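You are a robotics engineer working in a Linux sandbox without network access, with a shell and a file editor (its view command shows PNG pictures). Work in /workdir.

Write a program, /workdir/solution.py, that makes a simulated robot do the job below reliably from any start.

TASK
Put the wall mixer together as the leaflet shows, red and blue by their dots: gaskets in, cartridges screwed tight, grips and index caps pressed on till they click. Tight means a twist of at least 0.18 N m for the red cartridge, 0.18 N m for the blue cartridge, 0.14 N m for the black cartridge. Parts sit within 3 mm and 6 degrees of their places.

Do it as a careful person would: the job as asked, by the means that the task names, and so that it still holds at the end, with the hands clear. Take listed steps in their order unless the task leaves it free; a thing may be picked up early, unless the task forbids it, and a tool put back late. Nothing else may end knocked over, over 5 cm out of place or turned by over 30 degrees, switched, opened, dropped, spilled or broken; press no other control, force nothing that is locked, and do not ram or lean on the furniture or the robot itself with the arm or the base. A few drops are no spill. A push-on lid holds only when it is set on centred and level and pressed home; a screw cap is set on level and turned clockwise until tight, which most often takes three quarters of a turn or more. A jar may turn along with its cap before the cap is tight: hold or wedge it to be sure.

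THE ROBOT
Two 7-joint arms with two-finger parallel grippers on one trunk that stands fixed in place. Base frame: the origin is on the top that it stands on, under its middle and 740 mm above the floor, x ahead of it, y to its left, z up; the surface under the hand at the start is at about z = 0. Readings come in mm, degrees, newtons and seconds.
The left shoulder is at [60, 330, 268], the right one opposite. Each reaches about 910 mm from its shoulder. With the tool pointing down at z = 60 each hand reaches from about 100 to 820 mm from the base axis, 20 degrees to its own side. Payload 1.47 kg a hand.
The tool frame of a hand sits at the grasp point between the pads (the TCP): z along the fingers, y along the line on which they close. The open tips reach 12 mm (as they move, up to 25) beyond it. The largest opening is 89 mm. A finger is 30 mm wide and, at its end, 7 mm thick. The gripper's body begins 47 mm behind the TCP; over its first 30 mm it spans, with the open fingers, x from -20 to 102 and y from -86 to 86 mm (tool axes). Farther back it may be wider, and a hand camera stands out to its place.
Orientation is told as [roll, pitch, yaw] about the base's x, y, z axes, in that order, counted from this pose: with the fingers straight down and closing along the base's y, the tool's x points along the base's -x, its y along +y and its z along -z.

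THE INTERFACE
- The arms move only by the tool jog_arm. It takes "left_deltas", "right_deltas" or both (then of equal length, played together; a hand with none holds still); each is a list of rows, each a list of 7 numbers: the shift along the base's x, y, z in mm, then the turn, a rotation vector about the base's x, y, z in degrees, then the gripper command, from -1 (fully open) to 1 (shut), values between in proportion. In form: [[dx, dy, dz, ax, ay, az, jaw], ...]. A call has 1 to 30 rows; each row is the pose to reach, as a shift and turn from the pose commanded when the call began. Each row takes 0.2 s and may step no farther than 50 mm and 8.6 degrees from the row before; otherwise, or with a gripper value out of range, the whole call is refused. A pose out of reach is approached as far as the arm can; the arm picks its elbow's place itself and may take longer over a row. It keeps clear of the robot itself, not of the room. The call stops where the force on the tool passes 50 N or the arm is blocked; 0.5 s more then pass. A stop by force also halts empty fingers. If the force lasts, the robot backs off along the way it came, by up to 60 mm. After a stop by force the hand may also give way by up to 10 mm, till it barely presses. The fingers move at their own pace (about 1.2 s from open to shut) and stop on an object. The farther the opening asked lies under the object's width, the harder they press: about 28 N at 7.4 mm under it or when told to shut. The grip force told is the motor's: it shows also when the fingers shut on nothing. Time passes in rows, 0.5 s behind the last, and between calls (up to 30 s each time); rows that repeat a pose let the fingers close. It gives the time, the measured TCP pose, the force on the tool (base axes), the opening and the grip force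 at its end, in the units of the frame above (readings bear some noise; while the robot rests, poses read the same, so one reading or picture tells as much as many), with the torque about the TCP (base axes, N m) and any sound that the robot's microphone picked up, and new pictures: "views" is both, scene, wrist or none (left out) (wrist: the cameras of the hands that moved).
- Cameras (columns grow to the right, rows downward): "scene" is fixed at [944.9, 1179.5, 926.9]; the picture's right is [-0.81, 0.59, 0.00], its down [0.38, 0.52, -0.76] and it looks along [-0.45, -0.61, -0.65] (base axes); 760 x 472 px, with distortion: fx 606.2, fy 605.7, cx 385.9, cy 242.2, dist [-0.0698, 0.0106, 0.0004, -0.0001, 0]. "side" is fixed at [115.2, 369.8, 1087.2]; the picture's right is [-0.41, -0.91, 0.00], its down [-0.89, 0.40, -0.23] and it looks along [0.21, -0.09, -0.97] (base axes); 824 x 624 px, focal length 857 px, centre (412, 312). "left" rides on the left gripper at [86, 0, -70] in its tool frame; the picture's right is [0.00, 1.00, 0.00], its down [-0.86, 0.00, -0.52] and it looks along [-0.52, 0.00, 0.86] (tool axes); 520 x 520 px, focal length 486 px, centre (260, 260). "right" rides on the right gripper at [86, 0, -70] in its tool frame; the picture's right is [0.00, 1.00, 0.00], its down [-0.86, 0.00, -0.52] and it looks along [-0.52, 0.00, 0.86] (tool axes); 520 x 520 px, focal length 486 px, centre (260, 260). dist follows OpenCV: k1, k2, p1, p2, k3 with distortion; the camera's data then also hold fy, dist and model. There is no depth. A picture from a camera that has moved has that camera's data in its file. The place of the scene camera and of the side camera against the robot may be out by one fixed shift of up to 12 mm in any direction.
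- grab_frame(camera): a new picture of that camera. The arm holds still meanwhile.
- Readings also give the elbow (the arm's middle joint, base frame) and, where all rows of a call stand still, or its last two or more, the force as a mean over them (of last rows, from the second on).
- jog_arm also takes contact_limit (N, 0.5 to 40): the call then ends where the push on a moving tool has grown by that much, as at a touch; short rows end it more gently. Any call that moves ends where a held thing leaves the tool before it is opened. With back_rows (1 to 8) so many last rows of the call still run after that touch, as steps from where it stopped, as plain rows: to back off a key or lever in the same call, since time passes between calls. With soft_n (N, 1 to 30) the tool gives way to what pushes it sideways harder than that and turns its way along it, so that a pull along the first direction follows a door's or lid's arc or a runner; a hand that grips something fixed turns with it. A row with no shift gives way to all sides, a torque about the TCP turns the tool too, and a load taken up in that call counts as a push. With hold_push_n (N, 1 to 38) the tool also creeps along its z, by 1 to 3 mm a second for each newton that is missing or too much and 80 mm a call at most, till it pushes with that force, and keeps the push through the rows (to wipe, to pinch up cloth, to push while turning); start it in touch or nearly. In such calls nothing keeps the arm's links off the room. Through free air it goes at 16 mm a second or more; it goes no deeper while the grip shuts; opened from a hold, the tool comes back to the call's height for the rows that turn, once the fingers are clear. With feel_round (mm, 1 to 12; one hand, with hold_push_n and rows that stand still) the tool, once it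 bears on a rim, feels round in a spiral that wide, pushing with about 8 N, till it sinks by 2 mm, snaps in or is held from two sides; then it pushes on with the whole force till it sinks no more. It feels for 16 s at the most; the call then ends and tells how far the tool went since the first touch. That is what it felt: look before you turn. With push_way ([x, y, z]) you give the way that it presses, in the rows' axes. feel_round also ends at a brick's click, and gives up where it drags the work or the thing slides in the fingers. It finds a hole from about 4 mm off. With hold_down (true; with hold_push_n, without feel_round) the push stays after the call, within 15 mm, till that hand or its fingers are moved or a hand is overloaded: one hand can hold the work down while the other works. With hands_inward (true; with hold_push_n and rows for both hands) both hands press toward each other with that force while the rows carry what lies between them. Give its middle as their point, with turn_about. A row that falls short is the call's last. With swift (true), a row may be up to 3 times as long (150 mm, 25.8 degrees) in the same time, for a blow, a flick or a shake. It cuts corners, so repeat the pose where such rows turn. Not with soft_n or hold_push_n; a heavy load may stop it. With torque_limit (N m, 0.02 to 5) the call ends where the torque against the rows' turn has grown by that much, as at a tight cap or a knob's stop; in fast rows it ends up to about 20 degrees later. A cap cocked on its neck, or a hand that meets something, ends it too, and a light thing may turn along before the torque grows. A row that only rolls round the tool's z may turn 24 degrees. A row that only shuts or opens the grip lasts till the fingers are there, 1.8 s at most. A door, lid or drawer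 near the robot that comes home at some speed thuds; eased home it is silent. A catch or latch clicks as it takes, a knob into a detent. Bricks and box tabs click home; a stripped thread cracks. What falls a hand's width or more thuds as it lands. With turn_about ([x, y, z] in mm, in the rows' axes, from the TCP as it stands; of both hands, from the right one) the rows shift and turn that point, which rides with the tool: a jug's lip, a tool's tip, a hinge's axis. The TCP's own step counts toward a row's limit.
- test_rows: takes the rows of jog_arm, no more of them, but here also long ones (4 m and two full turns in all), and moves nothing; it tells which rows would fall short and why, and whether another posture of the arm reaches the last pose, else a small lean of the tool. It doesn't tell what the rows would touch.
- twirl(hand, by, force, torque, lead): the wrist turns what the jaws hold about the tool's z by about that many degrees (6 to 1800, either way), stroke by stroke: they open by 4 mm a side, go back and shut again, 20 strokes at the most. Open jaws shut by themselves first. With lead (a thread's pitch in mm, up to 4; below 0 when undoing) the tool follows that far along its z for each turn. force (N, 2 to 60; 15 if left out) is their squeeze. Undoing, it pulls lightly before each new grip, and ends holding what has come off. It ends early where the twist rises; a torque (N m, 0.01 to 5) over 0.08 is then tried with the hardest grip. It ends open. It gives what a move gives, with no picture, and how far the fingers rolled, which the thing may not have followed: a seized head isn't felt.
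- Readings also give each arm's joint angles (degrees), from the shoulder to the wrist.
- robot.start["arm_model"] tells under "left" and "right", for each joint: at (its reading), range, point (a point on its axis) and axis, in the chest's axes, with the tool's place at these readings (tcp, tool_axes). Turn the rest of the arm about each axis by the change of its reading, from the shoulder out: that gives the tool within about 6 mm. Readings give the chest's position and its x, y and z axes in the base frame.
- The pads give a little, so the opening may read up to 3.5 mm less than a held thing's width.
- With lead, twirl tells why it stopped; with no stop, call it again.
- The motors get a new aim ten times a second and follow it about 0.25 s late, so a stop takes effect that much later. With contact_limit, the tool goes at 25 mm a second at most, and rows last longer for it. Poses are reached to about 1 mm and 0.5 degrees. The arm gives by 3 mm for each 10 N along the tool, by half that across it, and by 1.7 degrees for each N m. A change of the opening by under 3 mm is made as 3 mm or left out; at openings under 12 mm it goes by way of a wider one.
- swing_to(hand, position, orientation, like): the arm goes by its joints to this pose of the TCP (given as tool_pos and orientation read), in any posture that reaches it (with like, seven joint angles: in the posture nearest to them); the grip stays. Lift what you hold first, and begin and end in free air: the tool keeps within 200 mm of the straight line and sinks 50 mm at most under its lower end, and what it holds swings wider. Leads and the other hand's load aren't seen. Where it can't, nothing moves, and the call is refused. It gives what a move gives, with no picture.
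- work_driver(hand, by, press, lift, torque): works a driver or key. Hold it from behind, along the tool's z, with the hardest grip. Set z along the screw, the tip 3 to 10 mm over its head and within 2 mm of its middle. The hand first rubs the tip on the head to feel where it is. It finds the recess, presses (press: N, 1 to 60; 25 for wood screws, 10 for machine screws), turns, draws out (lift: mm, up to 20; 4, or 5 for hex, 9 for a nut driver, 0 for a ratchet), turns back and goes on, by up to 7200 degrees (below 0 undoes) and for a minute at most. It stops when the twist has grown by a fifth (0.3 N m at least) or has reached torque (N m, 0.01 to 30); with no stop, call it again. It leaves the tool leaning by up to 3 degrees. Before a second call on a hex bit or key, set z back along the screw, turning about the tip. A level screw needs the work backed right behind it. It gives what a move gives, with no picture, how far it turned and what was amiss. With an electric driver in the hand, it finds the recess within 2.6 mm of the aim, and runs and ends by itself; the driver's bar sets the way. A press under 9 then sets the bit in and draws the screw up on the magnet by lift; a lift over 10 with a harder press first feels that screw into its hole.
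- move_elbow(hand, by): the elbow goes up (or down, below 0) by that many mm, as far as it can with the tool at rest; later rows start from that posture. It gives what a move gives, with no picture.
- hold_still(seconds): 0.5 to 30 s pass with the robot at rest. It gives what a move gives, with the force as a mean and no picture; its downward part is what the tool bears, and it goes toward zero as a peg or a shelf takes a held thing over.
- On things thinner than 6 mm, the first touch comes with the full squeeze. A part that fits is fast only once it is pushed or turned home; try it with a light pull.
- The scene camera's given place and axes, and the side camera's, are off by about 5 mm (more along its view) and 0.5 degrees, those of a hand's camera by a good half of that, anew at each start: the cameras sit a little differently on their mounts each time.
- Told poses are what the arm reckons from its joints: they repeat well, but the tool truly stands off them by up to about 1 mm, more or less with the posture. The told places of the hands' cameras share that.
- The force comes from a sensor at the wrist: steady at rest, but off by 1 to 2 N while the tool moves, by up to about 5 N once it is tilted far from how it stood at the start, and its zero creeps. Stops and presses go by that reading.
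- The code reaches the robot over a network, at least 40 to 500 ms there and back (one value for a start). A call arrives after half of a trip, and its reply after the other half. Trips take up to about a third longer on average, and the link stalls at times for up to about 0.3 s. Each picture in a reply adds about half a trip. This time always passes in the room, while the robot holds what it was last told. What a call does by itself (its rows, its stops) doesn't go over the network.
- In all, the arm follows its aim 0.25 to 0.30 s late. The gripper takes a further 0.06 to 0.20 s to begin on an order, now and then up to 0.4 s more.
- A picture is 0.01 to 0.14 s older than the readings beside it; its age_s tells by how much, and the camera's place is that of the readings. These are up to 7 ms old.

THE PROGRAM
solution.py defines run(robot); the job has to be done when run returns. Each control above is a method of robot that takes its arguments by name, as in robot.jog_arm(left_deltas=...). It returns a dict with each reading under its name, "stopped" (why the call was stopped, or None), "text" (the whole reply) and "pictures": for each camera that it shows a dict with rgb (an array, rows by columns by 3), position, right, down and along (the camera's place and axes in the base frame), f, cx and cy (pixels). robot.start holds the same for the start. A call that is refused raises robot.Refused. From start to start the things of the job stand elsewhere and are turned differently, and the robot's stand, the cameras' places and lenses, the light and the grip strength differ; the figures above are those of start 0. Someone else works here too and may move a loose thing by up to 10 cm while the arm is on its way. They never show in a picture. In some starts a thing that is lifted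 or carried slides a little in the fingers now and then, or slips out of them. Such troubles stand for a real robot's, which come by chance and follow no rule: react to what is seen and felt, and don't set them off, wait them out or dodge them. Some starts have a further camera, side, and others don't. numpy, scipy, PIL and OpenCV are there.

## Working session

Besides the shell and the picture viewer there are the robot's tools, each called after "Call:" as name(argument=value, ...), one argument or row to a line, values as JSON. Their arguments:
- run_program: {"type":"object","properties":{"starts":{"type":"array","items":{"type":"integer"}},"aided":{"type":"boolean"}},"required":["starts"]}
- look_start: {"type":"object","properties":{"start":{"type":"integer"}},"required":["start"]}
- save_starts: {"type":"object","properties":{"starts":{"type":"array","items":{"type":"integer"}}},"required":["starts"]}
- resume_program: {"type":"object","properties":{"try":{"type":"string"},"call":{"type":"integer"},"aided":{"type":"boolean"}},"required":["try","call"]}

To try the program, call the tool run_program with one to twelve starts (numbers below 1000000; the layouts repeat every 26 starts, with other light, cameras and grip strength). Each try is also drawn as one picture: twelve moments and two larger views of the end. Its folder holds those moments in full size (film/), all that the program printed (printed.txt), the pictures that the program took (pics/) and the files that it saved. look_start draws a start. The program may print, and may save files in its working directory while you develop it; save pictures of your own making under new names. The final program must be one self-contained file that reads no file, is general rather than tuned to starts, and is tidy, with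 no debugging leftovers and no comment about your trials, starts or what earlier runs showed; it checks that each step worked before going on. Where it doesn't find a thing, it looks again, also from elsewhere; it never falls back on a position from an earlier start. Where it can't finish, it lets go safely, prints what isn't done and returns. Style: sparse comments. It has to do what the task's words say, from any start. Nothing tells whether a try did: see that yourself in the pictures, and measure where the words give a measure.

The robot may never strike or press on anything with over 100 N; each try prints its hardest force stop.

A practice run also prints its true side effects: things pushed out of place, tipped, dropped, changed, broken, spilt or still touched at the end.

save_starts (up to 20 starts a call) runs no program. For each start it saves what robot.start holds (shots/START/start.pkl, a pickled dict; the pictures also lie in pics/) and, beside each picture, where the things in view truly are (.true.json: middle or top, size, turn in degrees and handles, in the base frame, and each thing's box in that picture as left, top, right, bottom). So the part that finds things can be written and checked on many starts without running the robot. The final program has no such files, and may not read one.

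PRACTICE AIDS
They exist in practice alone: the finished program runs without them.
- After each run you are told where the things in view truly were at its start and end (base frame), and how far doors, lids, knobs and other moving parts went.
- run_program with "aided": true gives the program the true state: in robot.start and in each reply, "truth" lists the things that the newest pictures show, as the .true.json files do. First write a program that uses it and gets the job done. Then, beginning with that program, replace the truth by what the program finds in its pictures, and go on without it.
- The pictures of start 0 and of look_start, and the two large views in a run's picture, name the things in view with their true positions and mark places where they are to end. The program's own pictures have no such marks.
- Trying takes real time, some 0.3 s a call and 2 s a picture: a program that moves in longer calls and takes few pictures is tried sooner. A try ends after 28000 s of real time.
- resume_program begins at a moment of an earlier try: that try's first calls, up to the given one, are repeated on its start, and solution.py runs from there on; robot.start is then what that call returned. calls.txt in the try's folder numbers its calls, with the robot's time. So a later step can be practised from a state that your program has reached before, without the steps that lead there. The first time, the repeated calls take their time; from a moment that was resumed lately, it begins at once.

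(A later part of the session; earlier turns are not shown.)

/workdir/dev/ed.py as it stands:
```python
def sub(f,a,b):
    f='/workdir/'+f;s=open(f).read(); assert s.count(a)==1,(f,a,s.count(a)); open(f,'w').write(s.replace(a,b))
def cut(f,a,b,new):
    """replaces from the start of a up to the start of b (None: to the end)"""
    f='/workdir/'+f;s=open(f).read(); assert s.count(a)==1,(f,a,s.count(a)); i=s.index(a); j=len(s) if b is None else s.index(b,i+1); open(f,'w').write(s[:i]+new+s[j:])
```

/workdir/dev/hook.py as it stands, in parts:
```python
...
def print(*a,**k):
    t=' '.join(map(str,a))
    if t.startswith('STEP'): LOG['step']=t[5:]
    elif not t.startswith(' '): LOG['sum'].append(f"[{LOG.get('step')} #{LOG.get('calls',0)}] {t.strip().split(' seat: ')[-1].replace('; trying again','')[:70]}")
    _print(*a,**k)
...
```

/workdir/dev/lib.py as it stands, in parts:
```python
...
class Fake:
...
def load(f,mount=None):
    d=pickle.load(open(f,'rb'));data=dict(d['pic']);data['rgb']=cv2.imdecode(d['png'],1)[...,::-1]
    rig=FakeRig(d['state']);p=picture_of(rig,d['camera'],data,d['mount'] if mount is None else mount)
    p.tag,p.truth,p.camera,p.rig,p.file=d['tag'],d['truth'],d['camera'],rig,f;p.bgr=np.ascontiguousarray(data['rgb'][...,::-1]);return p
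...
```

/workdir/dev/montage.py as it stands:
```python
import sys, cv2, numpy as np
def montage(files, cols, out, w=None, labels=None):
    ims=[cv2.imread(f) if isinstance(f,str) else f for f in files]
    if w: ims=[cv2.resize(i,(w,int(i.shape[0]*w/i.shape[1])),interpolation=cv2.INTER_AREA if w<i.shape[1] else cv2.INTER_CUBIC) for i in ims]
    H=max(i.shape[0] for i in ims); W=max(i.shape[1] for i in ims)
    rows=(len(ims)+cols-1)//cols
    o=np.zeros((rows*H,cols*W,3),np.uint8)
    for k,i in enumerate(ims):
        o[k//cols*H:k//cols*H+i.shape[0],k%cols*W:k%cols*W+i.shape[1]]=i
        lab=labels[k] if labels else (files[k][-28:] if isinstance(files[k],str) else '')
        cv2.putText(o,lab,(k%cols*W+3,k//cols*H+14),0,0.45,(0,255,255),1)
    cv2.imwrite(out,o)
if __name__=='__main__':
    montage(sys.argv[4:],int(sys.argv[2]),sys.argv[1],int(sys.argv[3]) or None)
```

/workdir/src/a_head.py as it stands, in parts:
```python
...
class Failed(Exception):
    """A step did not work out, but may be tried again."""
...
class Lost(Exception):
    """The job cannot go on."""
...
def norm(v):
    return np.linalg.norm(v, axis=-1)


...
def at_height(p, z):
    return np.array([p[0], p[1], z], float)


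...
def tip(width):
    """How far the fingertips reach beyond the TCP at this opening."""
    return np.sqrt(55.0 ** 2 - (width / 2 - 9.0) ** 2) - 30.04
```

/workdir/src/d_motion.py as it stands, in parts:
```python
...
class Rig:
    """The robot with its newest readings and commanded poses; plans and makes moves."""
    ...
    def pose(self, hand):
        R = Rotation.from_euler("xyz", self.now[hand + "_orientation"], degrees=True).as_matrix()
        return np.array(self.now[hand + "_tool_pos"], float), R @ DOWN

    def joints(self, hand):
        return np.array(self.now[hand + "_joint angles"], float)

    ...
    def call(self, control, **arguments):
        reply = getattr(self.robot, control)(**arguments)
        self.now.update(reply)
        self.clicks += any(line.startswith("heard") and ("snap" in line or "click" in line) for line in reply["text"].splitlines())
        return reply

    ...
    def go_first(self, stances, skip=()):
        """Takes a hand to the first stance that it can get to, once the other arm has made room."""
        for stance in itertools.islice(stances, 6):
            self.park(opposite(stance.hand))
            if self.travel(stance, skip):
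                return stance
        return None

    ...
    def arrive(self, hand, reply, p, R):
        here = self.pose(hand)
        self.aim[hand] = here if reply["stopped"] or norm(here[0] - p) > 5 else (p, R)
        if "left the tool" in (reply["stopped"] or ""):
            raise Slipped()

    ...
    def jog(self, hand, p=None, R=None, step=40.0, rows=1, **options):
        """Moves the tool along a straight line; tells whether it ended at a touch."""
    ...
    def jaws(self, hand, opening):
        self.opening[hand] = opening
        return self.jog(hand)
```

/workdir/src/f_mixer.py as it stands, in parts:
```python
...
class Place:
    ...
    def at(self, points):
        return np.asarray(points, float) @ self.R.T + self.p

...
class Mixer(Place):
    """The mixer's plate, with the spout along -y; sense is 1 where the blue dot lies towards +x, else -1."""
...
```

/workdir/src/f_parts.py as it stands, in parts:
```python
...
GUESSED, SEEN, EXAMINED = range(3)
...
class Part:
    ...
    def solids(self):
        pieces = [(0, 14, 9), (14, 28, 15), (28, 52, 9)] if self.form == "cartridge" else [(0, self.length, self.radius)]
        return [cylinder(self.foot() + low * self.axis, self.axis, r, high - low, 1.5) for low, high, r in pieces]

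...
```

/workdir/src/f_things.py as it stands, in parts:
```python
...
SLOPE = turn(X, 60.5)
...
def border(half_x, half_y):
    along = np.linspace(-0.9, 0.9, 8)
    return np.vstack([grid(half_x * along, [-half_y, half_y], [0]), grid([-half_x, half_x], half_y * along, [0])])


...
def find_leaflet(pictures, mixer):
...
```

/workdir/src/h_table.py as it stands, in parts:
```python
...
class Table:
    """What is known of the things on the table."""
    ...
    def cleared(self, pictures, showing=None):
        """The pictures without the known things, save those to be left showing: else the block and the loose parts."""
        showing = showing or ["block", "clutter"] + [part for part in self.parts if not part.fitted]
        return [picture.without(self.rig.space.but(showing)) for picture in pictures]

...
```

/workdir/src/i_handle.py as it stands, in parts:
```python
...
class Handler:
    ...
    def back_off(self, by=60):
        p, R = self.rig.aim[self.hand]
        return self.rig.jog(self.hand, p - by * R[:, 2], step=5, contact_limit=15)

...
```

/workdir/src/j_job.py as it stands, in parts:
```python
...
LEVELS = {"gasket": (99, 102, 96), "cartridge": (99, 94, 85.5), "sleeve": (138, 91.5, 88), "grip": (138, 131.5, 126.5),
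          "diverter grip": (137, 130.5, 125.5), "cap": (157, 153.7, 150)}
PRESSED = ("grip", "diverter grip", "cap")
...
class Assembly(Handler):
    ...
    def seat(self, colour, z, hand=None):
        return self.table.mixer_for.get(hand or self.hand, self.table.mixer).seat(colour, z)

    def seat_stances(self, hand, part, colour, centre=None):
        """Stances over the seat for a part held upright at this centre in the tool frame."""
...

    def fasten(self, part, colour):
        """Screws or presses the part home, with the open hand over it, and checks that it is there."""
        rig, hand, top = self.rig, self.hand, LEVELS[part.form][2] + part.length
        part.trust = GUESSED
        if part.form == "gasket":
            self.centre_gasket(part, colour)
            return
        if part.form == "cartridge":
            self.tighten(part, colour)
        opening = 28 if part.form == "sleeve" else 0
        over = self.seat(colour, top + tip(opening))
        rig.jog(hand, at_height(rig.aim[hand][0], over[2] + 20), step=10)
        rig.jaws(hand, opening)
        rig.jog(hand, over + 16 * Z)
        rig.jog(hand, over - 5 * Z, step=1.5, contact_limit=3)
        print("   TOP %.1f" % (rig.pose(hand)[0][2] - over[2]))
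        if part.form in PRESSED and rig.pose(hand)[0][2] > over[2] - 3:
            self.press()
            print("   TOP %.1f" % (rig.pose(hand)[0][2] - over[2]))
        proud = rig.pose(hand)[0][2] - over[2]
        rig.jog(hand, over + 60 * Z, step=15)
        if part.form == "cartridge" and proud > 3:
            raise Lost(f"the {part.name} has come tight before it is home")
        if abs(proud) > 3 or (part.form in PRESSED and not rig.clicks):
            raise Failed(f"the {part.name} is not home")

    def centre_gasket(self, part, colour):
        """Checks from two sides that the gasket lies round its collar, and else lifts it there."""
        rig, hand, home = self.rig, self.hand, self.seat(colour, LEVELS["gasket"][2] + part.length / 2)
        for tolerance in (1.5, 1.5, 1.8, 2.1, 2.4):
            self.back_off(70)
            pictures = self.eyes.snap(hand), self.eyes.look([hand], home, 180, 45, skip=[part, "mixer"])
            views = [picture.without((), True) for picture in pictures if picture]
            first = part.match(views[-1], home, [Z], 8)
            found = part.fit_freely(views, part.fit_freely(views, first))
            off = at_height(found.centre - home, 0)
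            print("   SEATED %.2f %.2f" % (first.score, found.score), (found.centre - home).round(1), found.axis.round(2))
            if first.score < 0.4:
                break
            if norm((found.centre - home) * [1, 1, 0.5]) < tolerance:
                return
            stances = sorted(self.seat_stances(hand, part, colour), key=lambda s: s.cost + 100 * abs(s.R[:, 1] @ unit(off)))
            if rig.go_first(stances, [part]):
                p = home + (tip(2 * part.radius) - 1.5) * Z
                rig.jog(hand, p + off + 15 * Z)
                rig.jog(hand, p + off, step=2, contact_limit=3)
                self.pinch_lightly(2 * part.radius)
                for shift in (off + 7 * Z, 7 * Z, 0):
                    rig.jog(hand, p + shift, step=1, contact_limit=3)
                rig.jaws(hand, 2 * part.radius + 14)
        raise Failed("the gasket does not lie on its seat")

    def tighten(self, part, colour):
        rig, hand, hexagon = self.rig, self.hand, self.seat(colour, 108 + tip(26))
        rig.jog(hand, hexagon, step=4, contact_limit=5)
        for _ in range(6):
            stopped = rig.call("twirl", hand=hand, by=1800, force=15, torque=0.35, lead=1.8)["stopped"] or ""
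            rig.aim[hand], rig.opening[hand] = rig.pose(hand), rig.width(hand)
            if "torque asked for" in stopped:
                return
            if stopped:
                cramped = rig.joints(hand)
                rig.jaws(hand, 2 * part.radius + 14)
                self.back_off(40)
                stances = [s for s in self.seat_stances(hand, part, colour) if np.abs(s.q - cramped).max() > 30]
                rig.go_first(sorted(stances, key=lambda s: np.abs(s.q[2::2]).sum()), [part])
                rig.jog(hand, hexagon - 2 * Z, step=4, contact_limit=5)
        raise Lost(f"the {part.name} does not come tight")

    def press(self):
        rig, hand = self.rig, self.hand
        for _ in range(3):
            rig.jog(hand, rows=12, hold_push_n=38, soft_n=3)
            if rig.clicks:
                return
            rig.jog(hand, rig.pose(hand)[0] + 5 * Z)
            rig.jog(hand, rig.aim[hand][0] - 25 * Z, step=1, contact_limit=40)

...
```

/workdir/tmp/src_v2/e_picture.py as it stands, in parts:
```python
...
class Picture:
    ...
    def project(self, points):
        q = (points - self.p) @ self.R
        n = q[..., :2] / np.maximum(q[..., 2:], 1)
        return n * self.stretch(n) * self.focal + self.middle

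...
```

```bash
cd /workdir && cat > /tmp/e.py <<'EOF'
from ed import *
cut('src/j_job.py','    def fasten(self, part, colour):','    def centre_gasket','''    def fasten(self, part, colour):
        """Brings the part home, with the open hand round it, and checks that it is there."""
        rig, hand, part.trust = self.rig, self.hand, GUESSED
        # Feeling round leaves the commanded pose unknown; after a free move it can be read off.
        self.back_off(4)
        rig.aim[hand] = rig.pose(hand)
        if part.form == "gasket":
            self.centre_gasket(part, colour)
        elif part.form == "cartridge":
            self.tighten(part, colour)
        else:
            self.touch_top(part, colour)
            if part.form in PRESSED and self.proud(part) > -3:
                self.press()
            proud = self.proud(part)
            rig.jog(hand, rig.aim[hand][0] + 60 * Z, step=15)
            if abs(proud) > 2.5 or (part.form in PRESSED and not rig.clicks):
                raise Failed(f"the {part.name} is not home")

    def touch_top(self, part, colour):
        rig, hand, opening = self.rig, self.hand, 28 if part.form == "sleeve" else 0
        top = self.seat(colour, LEVELS[part.form][2] + part.length + tip(opening))
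        rig.jog(hand, at_height(rig.aim[hand][0], top[2] + 20), step=10)
        rig.jaws(hand, opening)
        rig.jog(hand, top + 16 * Z)
        rig.jog(hand, top - 5 * Z, step=1.5, contact_limit=3)

    def proud(self, part):
        """How far the part under the fingertips stands over its home."""
        print("   TOP %.1f" % (self.rig.pose(self.hand)[0][2] - tip(self.rig.opening[self.hand]) - part.length - LEVELS[part.form][2]))
        return self.rig.pose(self.hand)[0][2] - tip(self.rig.opening[self.hand]) - part.length - LEVELS[part.form][2]

''')
cut('src/j_job.py','    def tighten(self, part, colour):','    def press(self):','''    def tighten(self, part, colour):
        """Screws the cartridge in till it is both tight and down, if need be from another posture."""
        rig, hand, opening, proud = self.rig, self.hand, 2 * part.radius + 14, 6
        for tolerance in (1.5, 3, 3, 3):
            rig.jog(hand, self.seat(colour, 103 + proud + tip(26)), step=4, contact_limit=5)
            strokes = (rig.call("twirl", hand=hand, by=1800, force=15, torque=0.35, lead=1.8) for _ in range(3))
            stopped = next((reply["stopped"] for reply in strokes if reply["stopped"]), "")
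            rig.aim[hand], posture = rig.pose(hand), rig.joints(hand)
            rig.jaws(hand, opening)
            self.touch_top(part, colour)
            proud = self.proud(part)
            rig.jog(hand, rig.aim[hand][0] + 40 * Z, step=15)
            if "torque asked for" in stopped and abs(proud) < tolerance:
                return
            if not -3 < proud < 9:
                raise Failed(f"the {part.name} is not in its thread")
            rig.jaws(hand, opening)
            stances = [s for s in self.seat_stances(hand, part, colour) if np.abs(s.q - posture).max() > 30]
            rig.go_first(sorted(stances, key=lambda s: np.abs(s.q[2::2]).sum()), [part])
        raise Lost(f"the {part.name} does not screw home")

''')
sub('src/d_motion.py','norm(here[0] - p) > 5','norm(here[0] - p) > 2')
EOF
PYTHONPATH=dev python3 /tmp/e.py;./build dev/hook.py; dev/show 044_start39 'STEP sleeve blue 2' 'STEP sleeve blue 4' 230; dev/show 044_start29 'STEP grip red 0' 'STEP diverter' 230 | grep -v '^#'; dev/show 044_start41 'STEP cap blue 0' 'XX' 230 | tail -16
```

```text
1919 solution.py
STEP sleeve blue 2
#263 771 swing r [116.1,-466.8,111.6] [0,31,0] q [-30,4,-2,150,160,-55,-17]  dq 10 F [1.3,-0.6,0.0] w 40.8 0.1  
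#265 774 swing r [257.3,-678.5,153.0] [-36,12,61] q [-50,-19,-3,160,76,5,-13]  dq 2 F [1.5,-0.6,0.0] w 40.8 0.0  
#266 776 swing r [97.2,-501.7,110.9] [0,-15,120] q [-73,-40,0,170,-4,66,-11]  dq 0 F [1.1,-0.3,0.0] w 40.8 0.1  
#268 780 swing r [57.6,-500.0,112.0] [0,31,-120] q [-48,-41,-57,160,-18,76,-140]  dq 1 F [1.2,-0.2,-0.4] w 40.8 0.1  
EXAMINE sleeve [  77. -467.   17.] Sighting(score=np.float64(0.016322461587706484),centre=array([  80.14738986,-443.18253582,  16.57335017]),axis=array([ 0.09777423,-0.35239021,-0.93073161]))
#270 786 swing r [113.5,-480.2,284.0] [0,15,160] q [-42,-87,-21,158,-14,94,-28]  dq 0 F [1.5,-0.3,-0.3] w 40.8 0.1  
#272 791 swing r [129.8,-524.4,374.9] [0,15,160] q [-35,-68,-20,138,-12,94,-28]  dq 0 F [1.2,-0.3,-0.6] w 40.8 0.1  
#273 794 swing r [-53.4,-418.8,94.8] [0,-30,0] q [-156,-30,-3,168,10,70,16]  dq 4 F [1.3,-0.4,0.1] w 40.8 0.0  
#275 796 swing r [42.2,-474.0,95.5] [0,-30,120] q [-81,-29,0,168,-11,70,-15]  dq 2 F [0.9,-0.2,-0.5] w 40.8 0.0  
#277 800 swing r [-9.6,-452.5,110.2] [0,31,-120] q [-65,-48,-58,162,-29,85,-148]  dq 1 F [1.1,0.0,-0.3] w 40.8 0.1  
EXAMINE sleeve [  10. -419.   16.] Sighting(score=np.float64(0.5565878218077273),centre=array([   9.76449061,-418.59081456,  15.17887982]),axis=array([-9.94175828e-04, 1.73682887e-02,-9.99848666e-01]))
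put examine sleeve [   9.8 -419.    15.6] [-0. -0. -1.] moved 82.4 true chrome sleeve off [0.2 0.  0.4] tilt 180
#279 806 swing r [-43.9,-449.9,80.1] [0,45,-150] q [-58,-34,-86,152,-20,79,-147]  dq 2 F [1.5,-0.4,0.0] w 40.8 0.1  
#280 807 j r [-43.8,-449.9,80.0] [0,45,-150] F [1.4,-0.3,-0.1] w 54.8 0.0  
put confirm sleeve [   9.8 -418.6   15.6] [-0. -0. -1.] moved 0.4 true chrome sleeve off [ 0.2 -0.4  0.4] tilt 180
PLAN right lay pitch,bank [45. -0.] tilt -45.0 held [-2.5 -0.  19.2] spare 14 cost 179 red 0 cpu 0.6
#282 809 j r [-28.2,-440.3,62.8] [0,45,-150] F [1.5,-0.5,0.2] w 54.8 0.1 c6 
#283 811 j r [-6.8,-427.8,38.1] [0,45,-150] F [1.2,-0.1,0.2] w 54.8 0.0 c5 ["right hand out of reach,approached as far as the arm can: row 10 (row 10: the arm would meet the robot's body; short by 3.0 mm and 0.0 degrees)"]
sleeve,blue seat: the fingers did not get down to the sleeve; trying again
STEP sleeve blue 3
#284 814 j r [-31.4,-441.8,66.9] [0,45,-150] F [1.4,-0.1,-0.2] w 54.8 0.0 c15 
STEP grip red 0
unconfirmed grip
STEP grip red 1
EXAMINE grip [ 269. -743.   15.] Sighting(score=np.float64(0.003829761293594512),centre=array([ 287.01419128,-731.08663781,  15.30989199]),axis=array([ 0.84008883, 0.39814131,-0.3684213 ]))
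EXAMINE grip [ 324. -713.   15.] Sighting(score=np.float64(0.6559901850396563),centre=array([ 324.5276205 ,-712.62244504,  16.36184405]),axis=array([0.00673017,0.00341219,0.99997153]))
put examine grip [ 324.6 -712.6   15. ] [0. 0. 1.] moved 63.1 true red banded grip off [0.4 0.6 0. ] tilt 0
put confirm grip [ 324.7 -713.3   15. ] [0. 0. 1.] moved 0.7 true red banded grip off [0.3 1.3 0. ] tilt 0
PLAN right fit pitch,bank [0. 0.] tilt 0.0 held [ 0.   0.  14.3] spare 14 cost -22 red 15 cpu 0.4
FOOT 127.7
FOOT 127.8
put let_go grip [ 300.9 -273.   142.8] [-0. -0.  1.] moved 459.0 
TOP 1.6
TOP 0.4
put install grip [ 300.3 -272.   141.5] [0. 0. 1.] moved 1.8 
#366 1164 j l [332.6,190.1,178.6] [-1,-1,75] F [-0.8,-0.6,-0.1] w 20.5 27.6 {'hold_push_n': 16,'feel_round': 3} ['the left tool went since the first touch: [-0.9,-0.6,-1.3]','heard: snap','stopped in row 4 (left hand): it sank and
FOOT 151.7
put let_go blue cap [333.2 190.6 157. ] [-0.03 -0.02  1.  ] moved 466.5 
#367 1165 j l [332.6,190.0,178.5] [-1,-1,75] F [-0.7,-0.2,-0.9] w 34.9 0.0  
#368 1167 j l [332.4,190.0,204.5] [-1,-1,75] F [-0.9,-0.1,-0.9] w 34.9 0.1  
#369 1168 j l [332.3,190.1,204.5] [-1,-1,75] F [-0.6,-0.3,-0.9] w 0.0 22.5  
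#370 1169 j l [332.8,190.8,200.4] [-1,-1,75] F [-0.4,-0.6,-0.4] w 0.0 22.4  
#371 1172 j l [333.0,191.7,185.2] [-1,-1,75] F [-0.5,0.3,0.2] w 0.0 22.9 c3 ['stopped in row 13 (left hand): the force on the tool changed by as much as was asked']
TOP 0.5
#372 1176 j l [333.2,191.8,184.1] [-2,-1,75] F [-3.7,-0.2,38.1] w 0.0 22.5 {'hold_push_n': 38,'soft_n': 3} 
TOP -0.6
#373 1177 j l [325.5,196.5,220.4] [0,-1,75] F [-0.7,-0.5,-0.6] w 0.0 22.4  
put install blue cap [332.7 191.6 155.3] [0. 0. 1.] moved 2.0 
#374 1181 swing l [111.5,625.4,460.3] [0,0,-100] q [6,-51,-38,101,-33,119,43]  dq 31 F [-0.3,-0.2,-0.4] w 0.0 22.7  

SUMMARY t=1181 cpu=56 
```

Call:
run_program(
  starts=[36,26,53,54,55,56,57,58],
  aided=true,
)

```text
start 36: the program ran to its end; ended at 1322 s after 428 calls; force stops 0; side effects: none; picture: runs/045_start36/film.png
truly, at the start (base frame, mm): fibre gasket middle [428.0, 586.0, 20.0], turned -152.0 degrees; chrome sleeve middle [238.0, 388.0, 16.0], turned 179.0 degrees; fibre gasket middle [367.0, 553.0, 20.0], turned -152.0 degrees; chrome sleeve middle [194.0, 107.0, 16.0], turned 46.0 degrees; chrome sleeve middle [102.0, -25.0, 16.0], turned -162.0 degrees; red cartridge middle [371.0, 493.0, 32.0], turned -152.0 degrees; red banded grip middle [191.0, -86.0, 15.0], turned 10.0 degrees; red index cap middle [472.0, 733.0, 5.0], turned 39.0 degrees; blue cartridge middle [614.0, 510.0, 13.0], turned 41.0 degrees; blue banded grip middle [130.0, 143.0, 15.0], turned -96.0 degrees; blue index cap middle [553.0, 630.0, 5.0], turned 132.0 degrees; black cartridge middle [454.0, 340.0, 13.0], turned 96.0 degrees; black diverter grip middle [265.0, -28.0, 14.0], turned -72.0 degrees; wall mixer leaflet middle [553.0, 121.0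, 133.0], turned -121.0 degrees; cartridge block middle [410.0, 547.0, 11.0], turned -152.0 degrees
truly, at the end (base frame, mm): fibre gasket middle [374.0, 302.0, 98.0], turned 148.0 degrees; chrome sleeve middle [263.0, 192.0, 104.0], turned 119.0 degrees; fibre gasket middle [263.0, 192.0, 98.0], turned -167.0 degrees; chrome sleeve middle [319.0, 247.0, 104.0], turned 62.0 degrees; chrome sleeve middle [373.0, 302.0, 104.0], turned -133.0 degrees; red cartridge middle [373.0, 303.0, 112.0], turned 143.0 degrees; red banded grip middle [373.0, 303.0, 142.0], turned 55.0 degrees; red index cap middle [373.0, 303.0, 156.0], turned 8.0 degrees; blue cartridge middle [263.0, 192.0, 112.0], turned -101.0 degrees; blue banded grip middle [263.0, 192.0, 141.0], turned -127.0 degrees; blue index cap middle [263.0, 192.0, 156.0], turned -2.0 degrees; black cartridge middle [318.0, 247.0, 111.0], turned -62.0 degrees; black diverter grip middle [318.0, 247.0, 140.0], turned -59.0 degrees
                                                                                                                                                                                                                                                                                                                                                                                                                                                                                                                                                                                                                                                                                                                                                                                                                                                                                                                                                                                                                                                                                                                                                                                                                                                                                                                                                                                                                                                     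                                                                                                                                                                                                                                                                                                                                                                                                                                                                                                                                                                                                                                                                                                                                                                                                                                                                                                                                                                                                                                                                    
SUMMARY t=1322 cpu=65 [sleeve black 0 #253] the fingers missed the sleeve

start 26: the program ran to its end; ended at 1180 s after 447 calls; force stops 0; side effects: none; picture: runs/045_start26/film.png
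truly, at the start (base frame, mm): fibre gasket middle [406.0, 497.0, 20.0], turned -139.0 degrees; chrome sleeve middle [261.0, 297.0, 16.0], turned -178.0 degrees; fibre gasket middle [353.0, 452.0, 20.0], turned -139.0 degrees; chrome sleeve middle [233.0, -25.0, 16.0], turned -16.0 degrees; chrome sleeve middle [109.0, 13.0, 16.0], turned 147.0 degrees; red cartridge middle [511.0, 384.0, 13.0], turned -83.0 degrees; red banded grip middle [54.0, 178.0, 15.0], turned -73.0 degrees; red index cap middle [598.0, 659.0, 5.0], turned -50.0 degrees; blue cartridge middle [712.0, 387.0, 13.0], turned 91.0 degrees; blue banded grip middle [272.0, 60.0, 15.0], turned -170.0 degrees; blue index cap middle [664.0, 550.0, 5.0], turned -54.0 degrees; black cartridge middle [415.0, 433.0, 32.0], turned -105.0 degrees; black diverter grip middle [204.0, 100.0, 14.0], turned 55.0 degrees; wall mixer leaflet middle [520.0, 14.0, 133.0], turned -129.0 degrees; cartridge block middle [397.0, 455.0, 11.0], turned -139.0 degrees
truly, at the end (base frame, mm): fibre gasket middle [444.0, 302.0, 98.0], turned -169.0 degrees; chrome sleeve middle [445.0, 302.0, 104.0], turned 121.0 degrees; fibre gasket middle [334.0, 193.0, 98.0], turned -154.0 degrees; chrome sleeve middle [334.0, 192.0, 104.0], turned 44.0 degrees; chrome sleeve middle [390.0, 247.0, 104.0], turned -167.0 degrees; red banded grip middle [444.0, 303.0, 142.0], turned -17.0 degrees; red index cap middle [444.0, 303.0, 156.0], turned -36.0 degrees; blue banded grip middle [334.0, 192.0, 142.0], turned -140.0 degrees; blue index cap middle [334.0, 192.0, 156.0], turned -39.0 degrees; black diverter grip middle [389.0, 247.0, 140.0], turned 71.0 degrees
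                                                                                                                                                                                                                                                                                                                                                                                                                                                                                                                                                                                                                                                                                                                                                                                                                                                                                                                                                                                                                                                                                                                                                                                                                                                                                                                                                                                                                                                                                                                                                                                                                                                                                                                                                                                                                                                                                                                                                                                                                                                                                                                                                                                                                                                                                                                                                                                                                    
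SUMMARY t=1180 cpu=83 [cartridge blue 0 #157] the part slipped out of the fingers | [grip red 0 #295] the part slipped out of the fingers | [grip red 4 #338] unconfirmed grip

start 53: the program ran to its end; ended at 57 s after 27 calls; force stops 0; side effects: none; picture: runs/045_start53/film.png
truly, at the start (base frame, mm): fibre gasket middle [212.0, -53.0, 20.0], turned -90.0 degrees; chrome sleeve middle [156.0, -327.0, 16.0], turned 150.0 degrees; fibre gasket middle [212.0, -123.0, 20.0], turned -90.0 degrees; chrome sleeve middle [68.0, -541.0, 16.0], turned 136.0 degrees; chrome sleeve middle [157.0, -530.0, 16.0], turned -60.0 degrees; red cartridge middle [287.0, -194.0, 15.0], turned 93.0 degrees; red banded grip middle [368.0, -763.0, 15.0], turned 140.0 degrees; red index cap middle [131.0, -5.0, 5.0], turned -22.0 degrees; blue cartridge middle [447.0, -158.0, 13.0], turned 11.0 degrees; blue banded grip middle [370.0, -511.0, 15.0], turned 31.0 degrees; blue index cap middle [374.0, -20.0, 5.0], turned -100.0 degrees; black cartridge middle [353.0, -94.0, 13.0], turned -37.0 degrees; black diverter grip middle [249.0, -609.0, 14.0], turned 8.0 degrees; wall mixer leaflet middle [570.0, -426.0, 133.0], turned -84.0 degrees; cartridge block middle [238.0, -88.0, 11.0], turned -90.0 degrees
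truly, at the end (base frame, mm): fibre gasket middle [212.0, -53.0, 20.0], turned -90.0 degrees; chrome sleeve middle [156.0, -327.0, 16.0], turned 150.0 degrees; fibre gasket middle [212.0, -123.0, 20.0], turned -90.0 degrees; chrome sleeve middle [68.0, -541.0, 16.0], turned 136.0 degrees; chrome sleeve middle [157.0, -530.0, 16.0], turned -60.0 degrees; red cartridge middle [287.0, -194.0, 15.0], turned 93.0 degrees; red banded grip middle [368.0, -763.0, 15.0], turned 140.0 degrees; red index cap middle [131.0, -5.0, 5.0], turned -22.0 degrees; blue cartridge middle [447.0, -158.0, 13.0], turned 11.0 degrees; blue banded grip middle [370.0, -511.0, 15.0], turned 31.0 degrees; blue index cap middle [374.0, -20.0, 5.0], turned -100.0 degrees; black cartridge middle [353.0, -94.0, 13.0], turned -37.0 degrees; black diverter grip middle [249.0, -609.0, 14.0], turned 8.0 degrees
                                                                                                                                                                                                                                                                                                                                                                                                                                                                                                                                                                                                                                                                                                                                                                                                                                                                                                                                                                                                                                                                                                                                                                                                                                                                                                                                                                                                                                                                                                                                                                  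                                                                                                                                                                                                                                                                                                                                                                                                                                                                                                                                                                                                                                                                                                                                                                                                                                                                                                                           
SUMMARY t=57 cpu=19 [None #26] Stopped: no hand reaches the seat. Not done: gasket on the red seat, g

start 54: the program ran to its end; ended at 1199 s after 428 calls; force stops 0; side effects: none; picture: runs/045_start54/film.png
truly, at the start (base frame, mm): fibre gasket middle [660.0, -278.0, 20.0], turned 148.0 degrees; chrome sleeve middle [470.0, -167.0, 16.0], turned -6.0 degrees; fibre gasket middle [601.0, -241.0, 20.0], turned 148.0 degrees; chrome sleeve middle [405.0, 16.0, 16.0], turned -140.0 degrees; chrome sleeve middle [58.0, -176.0, 16.0], turned 146.0 degrees; red cartridge middle [544.0, -383.0, 15.0], turned -42.0 degrees; red banded grip middle [218.0, -82.0, 15.0], turned 124.0 degrees; red index cap middle [710.0, -479.0, 5.0], turned -38.0 degrees; blue cartridge middle [642.0, -523.0, 13.0], turned 177.0 degrees; blue banded grip middle [189.0, -277.0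, 15.0], turned -25.0 degrees; blue index cap middle [667.0, -621.0, 5.0], turned 109.0 degrees; black cartridge middle [591.0, -428.0, 13.0], turned -10.0 degrees; black diverter grip middle [325.0, -86.0, 14.0], turned 172.0 degrees; wall mixer leaflet middle [317.0, -561.0, 133.0], turned 151.0 degrees; cartridge block middle [617.0, -281.0, 11.0], turned 148.0 degrees
truly, at the end (base frame, mm): fibre gasket middle [334.0, -263.0, 98.0], turned 148.0 degrees; chrome sleeve middle [390.0, -318.0, 104.0], turned -51.0 degrees; fibre gasket middle [445.0, -373.0, 98.0], turned 131.0 degrees; chrome sleeve middle [335.0, -262.0, 104.0], turned -155.0 degrees; chrome sleeve middle [445.0, -373.0, 104.0], turned 41.0 degrees; red cartridge middle [444.0, -373.0, 112.0], turned -64.0 degrees; red banded grip middle [444.0, -373.0, 142.0], turned 64.0 degrees; red index cap middle [444.0, -373.0, 156.0], turned -98.0 degrees; blue cartridge middle [334.0, -263.0, 112.0], turned 147.0 degrees; blue banded grip middle [334.0, -263.0, 142.0], turned -10.0 degrees; blue index cap middle [334.0, -263.0, 156.0], turned 62.0 degrees; black cartridge middle [389.0, -318.0, 111.0], turned 88.0 degrees; black diverter grip middle [389.0, -318.0, 140.0], turned 157.0 degrees
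                                                                                                                                                                                                                                                                                                                                                                                                                                                                                                                                                                                                                                                                                                                                                                                                                                                                                                                                                                                                                                                                                                                                                                                                                                                                                                                                                                                                                                                                                                                                                                                                                                                                                                                                                                                                                                                                                                                                                                                                                                                                                                                                                                                                                                                                                                                                                                                                                                                                                                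                                                                            
SUMMARY t=1199 cpu=67

start 55: the program ran to its end; ended at 1105 s after 395 calls; force stops 0; side effects: none; picture: runs/045_start55/film.png
truly, at the start (base frame, mm): fibre gasket middle [161.0, -99.0, 20.0], turned -122.0 degrees; chrome sleeve middle [111.0, -449.0, 16.0], turned 90.0 degrees; fibre gasket middle [123.0, -158.0, 20.0], turned -122.0 degrees; chrome sleeve middle [82.0, -520.0, 16.0], turned -151.0 degrees; chrome sleeve middle [186.0, -437.0, 16.0], turned -68.0 degrees; red cartridge middle [338.0, -187.0, 13.0], turned -129.0 degrees; red banded grip middle [269.0, -742.0, 15.0], turned 104.0 degrees; red index cap middle [314.0, 30.0, 5.0], turned -88.0 degrees; blue cartridge middle [353.0, -78.0, 13.0], turned 54.0 degrees; blue banded grip middle [340.0, -555.0, 15.0], turned -45.0 degrees; blue index cap middle [352.0, -20.0, 5.0], turned 123.0 degrees; black cartridge middle [189.0, -158.0, 32.0], turned -88.0 degrees; black diverter grip middle [194.0, -636.0, 14.0], turned 95.0 degrees; cartridge block middle [164.0, -143.0, 11.0], turned -122.0 degrees
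truly, at the end (base frame, mm): fibre gasket middle [300.0, -272.0, 98.0], turned -136.0 degrees; chrome sleeve middle [300.0, -350.0, 104.0], turned 135.0 degrees; fibre gasket middle [300.0, -428.0, 98.0], turned -147.0 degrees; chrome sleeve middle [300.0, -428.0, 104.0], turned -76.0 degrees; chrome sleeve middle [300.0, -272.0, 104.0], turned -38.0 degrees; red cartridge middle [300.0, -272.0, 112.0], turned -93.0 degrees; red banded grip middle [300.0, -272.0, 142.0], turned -136.0 degrees; red index cap middle [300.0, -272.0, 156.0], turned -177.0 degrees; blue cartridge middle [300.0, -428.0, 112.0], turned 120.0 degrees; blue banded grip middle [300.0, -428.0, 142.0], turned -60.0 degrees; blue index cap middle [300.0, -428.0, 156.0], turned 18.0 degrees; black diverter grip middle [300.0, -350.0, 140.0], turned 124.0 degrees
                                                                                                                                                                                                                                                                                                                                                                                                                                                                                                                                                                                                                                                                                                                                                                                                                                                                                                                                                                                                                                                                                                                                                                                                                                                                                                                                                                                                                                                                                                                                                                                                             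                                                                                                                                                                                                                                                                                                                                                                                                                                                                                                                                                                                                                                                                                                                                                                                                                                                                                                                                                               
SUMMARY t=1104 cpu=59

start 56: the program ran to its end; ended at 1040 s after 375 calls; force stops 0; side effects: none; picture: runs/045_start56/film.png
truly, at the start (base frame, mm): fibre gasket middle [312.0, 550.0, 20.0], turned -130.0 degrees; chrome sleeve middle [143.0, 145.0, 16.0], turned -170.0 degrees; fibre gasket middle [268.0, 496.0, 20.0], turned -130.0 degrees; chrome sleeve middle [280.0, 79.0, 16.0], turned 15.0 degrees; chrome sleeve middle [35.0, 223.0, 16.0], turned -52.0 degrees; red cartridge middle [446.0, 404.0, 13.0], turned 114.0 degrees; red banded grip middle [148.0, -108.0, 15.0], turned 86.0 degrees; red index cap middle [415.0, 659.0, 5.0], turned 147.0 degrees; blue cartridge middle [553.0, 524.0, 13.0], turned -56.0 degrees; blue banded grip middle [76.0, 53.0, 15.0], turned -133.0 degrees; blue index cap middle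 [722.0, 475.0, 5.0], turned -144.0 degrees; black cartridge middle [332.0, 488.0, 32.0], turned -96.0 degrees; black diverter grip middle [300.0, -50.0, 14.0], turned 119.0 degrees; wall mixer leaflet middle [589.0, 124.0, 133.0], turned -144.0 degrees; cartridge block middle [310.0, 506.0, 11.0], turned -130.0 degrees
truly, at the end (base frame, mm): fibre gasket middle [374.0, 303.0, 98.0], turned -148.0 degrees; chrome sleeve middle [318.0, 247.0, 104.0], turned -155.0 degrees; fibre gasket middle [263.0, 193.0, 98.0], turned -144.0 degrees; chrome sleeve middle [264.0, 192.0, 104.0], turned 30.0 degrees; chrome sleeve middle [374.0, 303.0, 104.0], turned 53.0 degrees; red cartridge middle [373.0, 303.0, 112.0], turned -108.0 degrees; red banded grip middle [373.0, 303.0, 142.0], turned 117.0 degrees; red index cap middle [373.0, 303.0, 156.0], turned 132.0 degrees; blue cartridge middle [263.0, 192.0, 112.0], turned 102.0 degrees; blue banded grip middle [263.0, 192.0, 142.0], turned -148.0 degrees; blue index cap middle [263.0, 192.0, 156.0], turned 77.0 degrees; black cartridge middle [318.0, 247.0, 111.0], turned -111.0 degrees; black diverter grip middle [318.0, 247.0, 140.0], turned -166.0 degrees
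                                                                                                                                                                                                                                                                                                                                                                                                                                                                                                                                                                                                                                                                                                                                                                                                                                                                                                                                                                                                                                                                                                                                                                                                                                                                                                                                                                                                                                                                                                                                                                                                                                                                                                                                                                                                                                                                                                                                                                                                                                                                                                                                                                                                                                                                                                                                                                                                                                                                                                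                                                                            
SUMMARY t=1040 cpu=47

start 57: the program ran to its end; ended at 1238 s after 462 calls; force stops 0; side effects: none; picture: runs/045_start57/film.png
truly, at the start (base frame, mm): fibre gasket middle [501.0, 575.0, 20.0], turned -126.0 degrees; chrome sleeve middle [268.0, 286.0, 16.0], turned -141.0 degrees; fibre gasket middle [461.0, 518.0, 20.0], turned -126.0 degrees; chrome sleeve middle [205.0, 20.0, 16.0], turned -133.0 degrees; chrome sleeve middle [204.0, 319.0, 16.0], turned 29.0 degrees; red cartridge middle [458.0, 399.0, 13.0], turned -66.0 degrees; red banded grip middle [200.0, -86.0, 15.0], turned -84.0 degrees; red index cap middle [638.0, 461.0, 5.0], turned 37.0 degrees; blue cartridge middle [600.0, 534.0, 14.0], turned 37.0 degrees; blue banded grip middle [307.0, 86.0, 15.0], turned -178.0 degrees; blue index cap middle [767.0, 457.0, 5.0], turned 157.0 degrees; black cartridge middle [598.0, 358.0, 13.0], turned -170.0 degrees; black diverter grip middle [109.0, 45.0, 14.0], turned 150.0 degrees; wall mixer leaflet middle [570.0, 30.0, 133.0], turned -126.0 degrees; cartridge block middle [502.0, 532.0, 11.0], turned -126.0 degrees
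truly, at the end (base frame, mm): fibre gasket middle [445.0, 303.0, 98.0], turned -146.0 degrees; chrome sleeve middle [389.0, 248.0, 104.0], turned -156.0 degrees; fibre gasket middle [334.0, 193.0, 98.0], turned 159.0 degrees; chrome sleeve middle [334.0, 192.0, 104.0], turned -102.0 degrees; chrome sleeve middle [445.0, 303.0, 104.0], turned -91.0 degrees; red cartridge middle [444.0, 303.0, 112.0], turned 56.0 degrees; red banded grip middle [444.0, 303.0, 142.0], turned -43.0 degrees; red index cap middle [444.0, 303.0, 156.0], turned 66.0 degrees; blue cartridge middle [334.0, 192.0, 112.0], turned -69.0 degrees; blue banded grip middle [334.0, 192.0, 142.0], turned -148.0 degrees; blue index cap middle [334.0, 192.0, 156.0], turned 82.0 degrees; black cartridge middle [389.0, 247.0, 111.0], turned -135.0 degrees; black diverter grip middle [389.0, 247.0, 140.0], turned -165.0 degrees
                                                                                                                                                                                                                                                                                                                                                                                                                                                                                                                                                                                                                                                                                                                                                                                                                                                                                                                                                                                                                                                                                                                                                                                                                                                                                                                                                                                                                                                                                                                                                     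                                                                                                                                                                                                                                                                                                                                                                                                                                                                                                                                                                                                                                                                                                                                                                                                                                                                                                                                                                          
SUMMARY t=1238 cpu=74 [grip red 0 #330] the fingers missed the grip

start 58: the program ran to its end; ended at 1134 s after 426 calls; force stops 0; side effects: none; picture: runs/045_start58/film.png
truly, at the start (base frame, mm): fibre gasket middle [174.0, -103.0, 20.0], turned -123.0 degrees; chrome sleeve middle [111.0, -462.0, 16.0], turned 18.0 degrees; fibre gasket middle [135.0, -162.0, 20.0], turned -123.0 degrees; chrome sleeve middle [389.0, -689.0, 16.0], turned 138.0 degrees; chrome sleeve middle [160.0, -601.0, 16.0], turned 71.0 degrees; red cartridge middle [378.0, -203.0, 13.0], turned -104.0 degrees; red banded grip middle [250.0, -747.0, 15.0], turned -145.0 degrees; red index cap middle [311.0, 3.0, 5.0], turned -146.0 degrees; blue cartridge middle [441.0, 0.0, 13.0], turned 149.0 degrees; blue banded grip middle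 [319.0, -573.0, 15.0], turned -16.0 degrees; blue index cap middle [181.0, 46.0, 5.0], turned -117.0 degrees; black cartridge middle [334.0, -97.0, 13.0], turned -72.0 degrees; black diverter grip middle [197.0, -497.0, 14.0], turned -19.0 degrees; cartridge block middle [176.0, -147.0, 11.0], turned -123.0 degrees
truly, at the end (base frame, mm): fibre gasket middle [300.0, -428.0, 98.0], turned -142.0 degrees; chrome sleeve middle [300.0, -428.0, 104.0], turned 3.0 degrees; fibre gasket middle [300.0, -271.0, 98.0], turned -139.0 degrees; chrome sleeve middle [301.0, -271.0, 104.0], turned 154.0 degrees; chrome sleeve middle [301.0, -350.0, 104.0], turned 116.0 degrees; red cartridge middle [300.0, -272.0, 112.0], turned 117.0 degrees; red banded grip middle [300.0, -272.0, 142.0], turned -69.0 degrees; red index cap middle [300.0, -272.0, 156.0], turned 167.0 degrees; blue cartridge middle [300.0, -428.0, 112.0], turned -154.0 degrees; blue banded grip middle [300.0, -428.0, 142.0], turned -1.0 degrees; blue index cap middle [300.0, -428.0, 156.0], turned 168.0 degrees; black cartridge middle [300.0, -350.0, 111.0], turned 135.0 degrees; black diverter grip middle [300.0, -350.0, 140.0], turned 40.0 degrees
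                                                                                                                                                                                                                                                                                                                                                                                                                                                                                                                                                                                                                                                                                                                                                                                                                                                                                                                                                                                                                                                                                                                                                                                                                                                                                                                                                                                                                                                                                                                                                                                                                                                                                                                                                                                                                                                                                                                                                                                                                                                                                                                                                                                                                                                                                                                                                                                                                                                                                                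     
SUMMARY t=1134 cpu=72 [diverter grip black 0 #327] the fingers missed the black diverter grip
```

```bash
cd /workdir && grep -v "^   pic" runs/045_start53/printed.txt | cut -c1-130 | head -45 | grep -v '^ *$'; cat > dev/t_tmp.py <<'EOF'
from lib import *
fs=sorted(glob.glob('/workdir/runs/045_start53/x_*.pkl'));D=[pickle.load(open(x,'rb')) for x in fs]
print([(d['tag'],d['mixer'] and np.round(d['mixer'])) for d in D][:3],D[-1]['mixer'])
rig=Rig(Fake(1));T=Table(rig,[]);T.mixer=Mixer(*D[3]['mixer']);rig.space.solids['mixer']=T.mixer.solids()
pics=[load(x) for x,d in zip(fs,D) if d['tag']=='sweep'];L=find_leaflet(T.cleared(pics),T.mixer);print(L.p,L.yaw,[p.brown for p in pics])
ims=[]
for p in pics:
    im=p.bgr.copy()
    for q in p.project(L.at(border(210,152)@SLOPE.T+[0,-21,132])): cv2.circle(im,tuple(np.int32(q)),4,(0,255,0),-1)
    ims.append(im)
montage(ims+[load(fs[0]).bgr],5,'/workdir/tmp/m.png',380)
EOF
./py dev/t_tmp.py
```

```text
   #1 1 jog_a l [318.9, -34.8, 420.3] [0, 0, 0] F [0.2, -0.1, -0.1] w 88.8 0.0  
   #2 2 jog_a r [433.3, -330.7, 420.0] [0, 0, 0] F [-0.3, -0.2, 0.0] w 88.8 0.1  
   #3 6 swing l [341.3, 433.4, 460.1] [0, 0, -160] q [38, -38, -32, 103, -20, 109, 26]  dq 4 F [0.2, -0.2, 0.0] w 88.8 0.1  
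   #4 8 swing r [221.2, -351.0, 414.0] [0, 31, -20] q [44, -43, -33, 115, -2, 127, -138]  dq 0 F [-0.7, 0.3, 0.6] w 88.8 0.1  
   #6 10 swing l [212.4, 458.5, 459.9] [0, 0, -140] q [22, -54, -22, 112, -20, 119, 39]  dq 4 F [0.4, 0.0, -0.1] w 88.8 0.1  
   #7 12 swing r [165.2, -51.6, 414.2] [0, 31, -80] q [19, -56, 15, 134, 41, 89, -68]  dq 1 F [0.2, 0.6, -0.1] w 88.8 0.0  
   #9 16 swing r [260.5, -13.1, 392.7] [0, 45, 180] q [83, -31, 0, 130, -45, 79, 92]  dq 5 F [-0.2, -0.3, 0.6] w 88.8 0.2  
   #11 18 swing r [237.9, -153.4, 342.9] [0, 60, 160] q [93, -45, 4, 150, -51, 103, 117]  dq 5 F [-0.7, -1.1, 1.3] w 88.8 0.1  
   #13 20 swing r [221.0, -253.8, 480.1] [0, 60, 140] q [90, -47, 6, 130, -51, 132, 109]  dq 6 F [-1.2, -1.4, 1.5] w 88.8 0.0  
   #15 24 swing r [131.5, -405.3, 413.7] [0, 31, 100] q [71, -71, 0, 131, -27, 145, 132]  dq 2 F [-0.5, -1.0, 1.2] w 88.8 0.0  
   #17 26 swing r [119.0, -209.5, 414.5] [0, 31, 120] q [86, -43, 4, 122, -16, 126, 142]  dq 7 F [-0.3, -1.3, 1.1] w 88.8 0.1  
   #19 31 swing r [205.0, -137.6, 129.8] [0, -30, -60] q [76, -21, -4, 156, -24, 69, -34]  dq 1 F [-0.2, -0.7, 1.2] w 88.8 0.1  
   #21 34 swing r [197.2, -187.7, 159.0] [0, -15, -40] q [63, -57, -1, 171, -16, 70, -71]  dq 0 F [0.2, -0.1, 0.5] w 88.8 0.0  
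   #23 36 swing r [180.5, -189.6, 157.4] [0, -30, -60] q [76, -39, 0, 163, -21, 79, -36]  dq 2 F [-0.3, -0.9, 1.0] w 88.8 0.1  
   #25 40 swing r [180.2, -268.9, 319.2] [0, 45, 140] q [90, -62, 6, 153, -30, 119, 124]  dq 6 F [-0.5, -0.9, 1.3] w 88.8 0.1  
   put take_stock gasket [211.5 -53.5  20. ] [0. 0. 1.] new 
   put take_stock black diverter grip [ 247.6 -609.7   14. ] [0. 0. 1.] new 
   put take_stock gasket [ 211.5 -123.6   20. ] [0. 0. 1.] new 
   put take_stock sleeve [ 155.1 -327.5   15.5] [0. 0. 1.] new 
   put take_stock sleeve [  66.4 -541.5   15.5] [0. 0. 1.] new 
   put take_stock grip [ 365.3 -764.9   15. ] [0. 0. 1.] new 
   put take_stock red cap [130.6  -5.8   5.2] [0. 0. 1.] new 
   put take_stock blue cap [374.1 -20.8   5.2] [0. 0. 1.] new 
   put take_stock blue cartridge [ 445.7 -159.3   13.6] [ 0.97  0.18 -0.19] new 
   put take_stock grip [ 369.2 -511.6   15. ] [0. 0. 1.] new 
   put take_stock red cartridge [ 287.8 -195.    14.2] [-1.    0.04 -0.08] new 
   put take_stock sleeve [ 156.2 -530.5   15.5] [0. 0. 1.] new 
   put take_stock black cartridge [352.2 -94.8  13.6] [ 0.77 -0.6  -0.21] new 
Stopped: no hand reaches the seat. Not done: gasket on the red seat, gasket on the blue seat, cartridge on the red seat, cartridge
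   #27 57 swing r [24.5, -132.8, 560.0] [0, 0, -80] q [6, -48, 24, 82, 27, 140, -56]  dq 1 F [0.0, 0.5, 0.1] w 88.8 0.0  
SUMMARY t=57 cpu=19 [None #26] Stopped: no hand reaches the seat. Not done: gasket on the red seat, g
[('explore', None), ('explore', None), ('sweep', array([ 289., -343.,  -90.]))] (np.float64(288.8088942216675), np.float64(-343.2363246932373), np.float64(-89.95184073532265))
[ 568.86 -431.01    0.  ] -83.49976134446149 [array([0.26, 0.34, 4.4 ], dtype=float32), array([0.27, 0.37, 4.38], dtype=float32), array([0.28, 0.38, 4.26], dtype=float32), array([0.29, 0.4 , 4.26], dtype=float32), array([0.27, 0.36, 4.26], dtype=float32), array([0.26, 0.34, 4.32], dtype=float32)]
```

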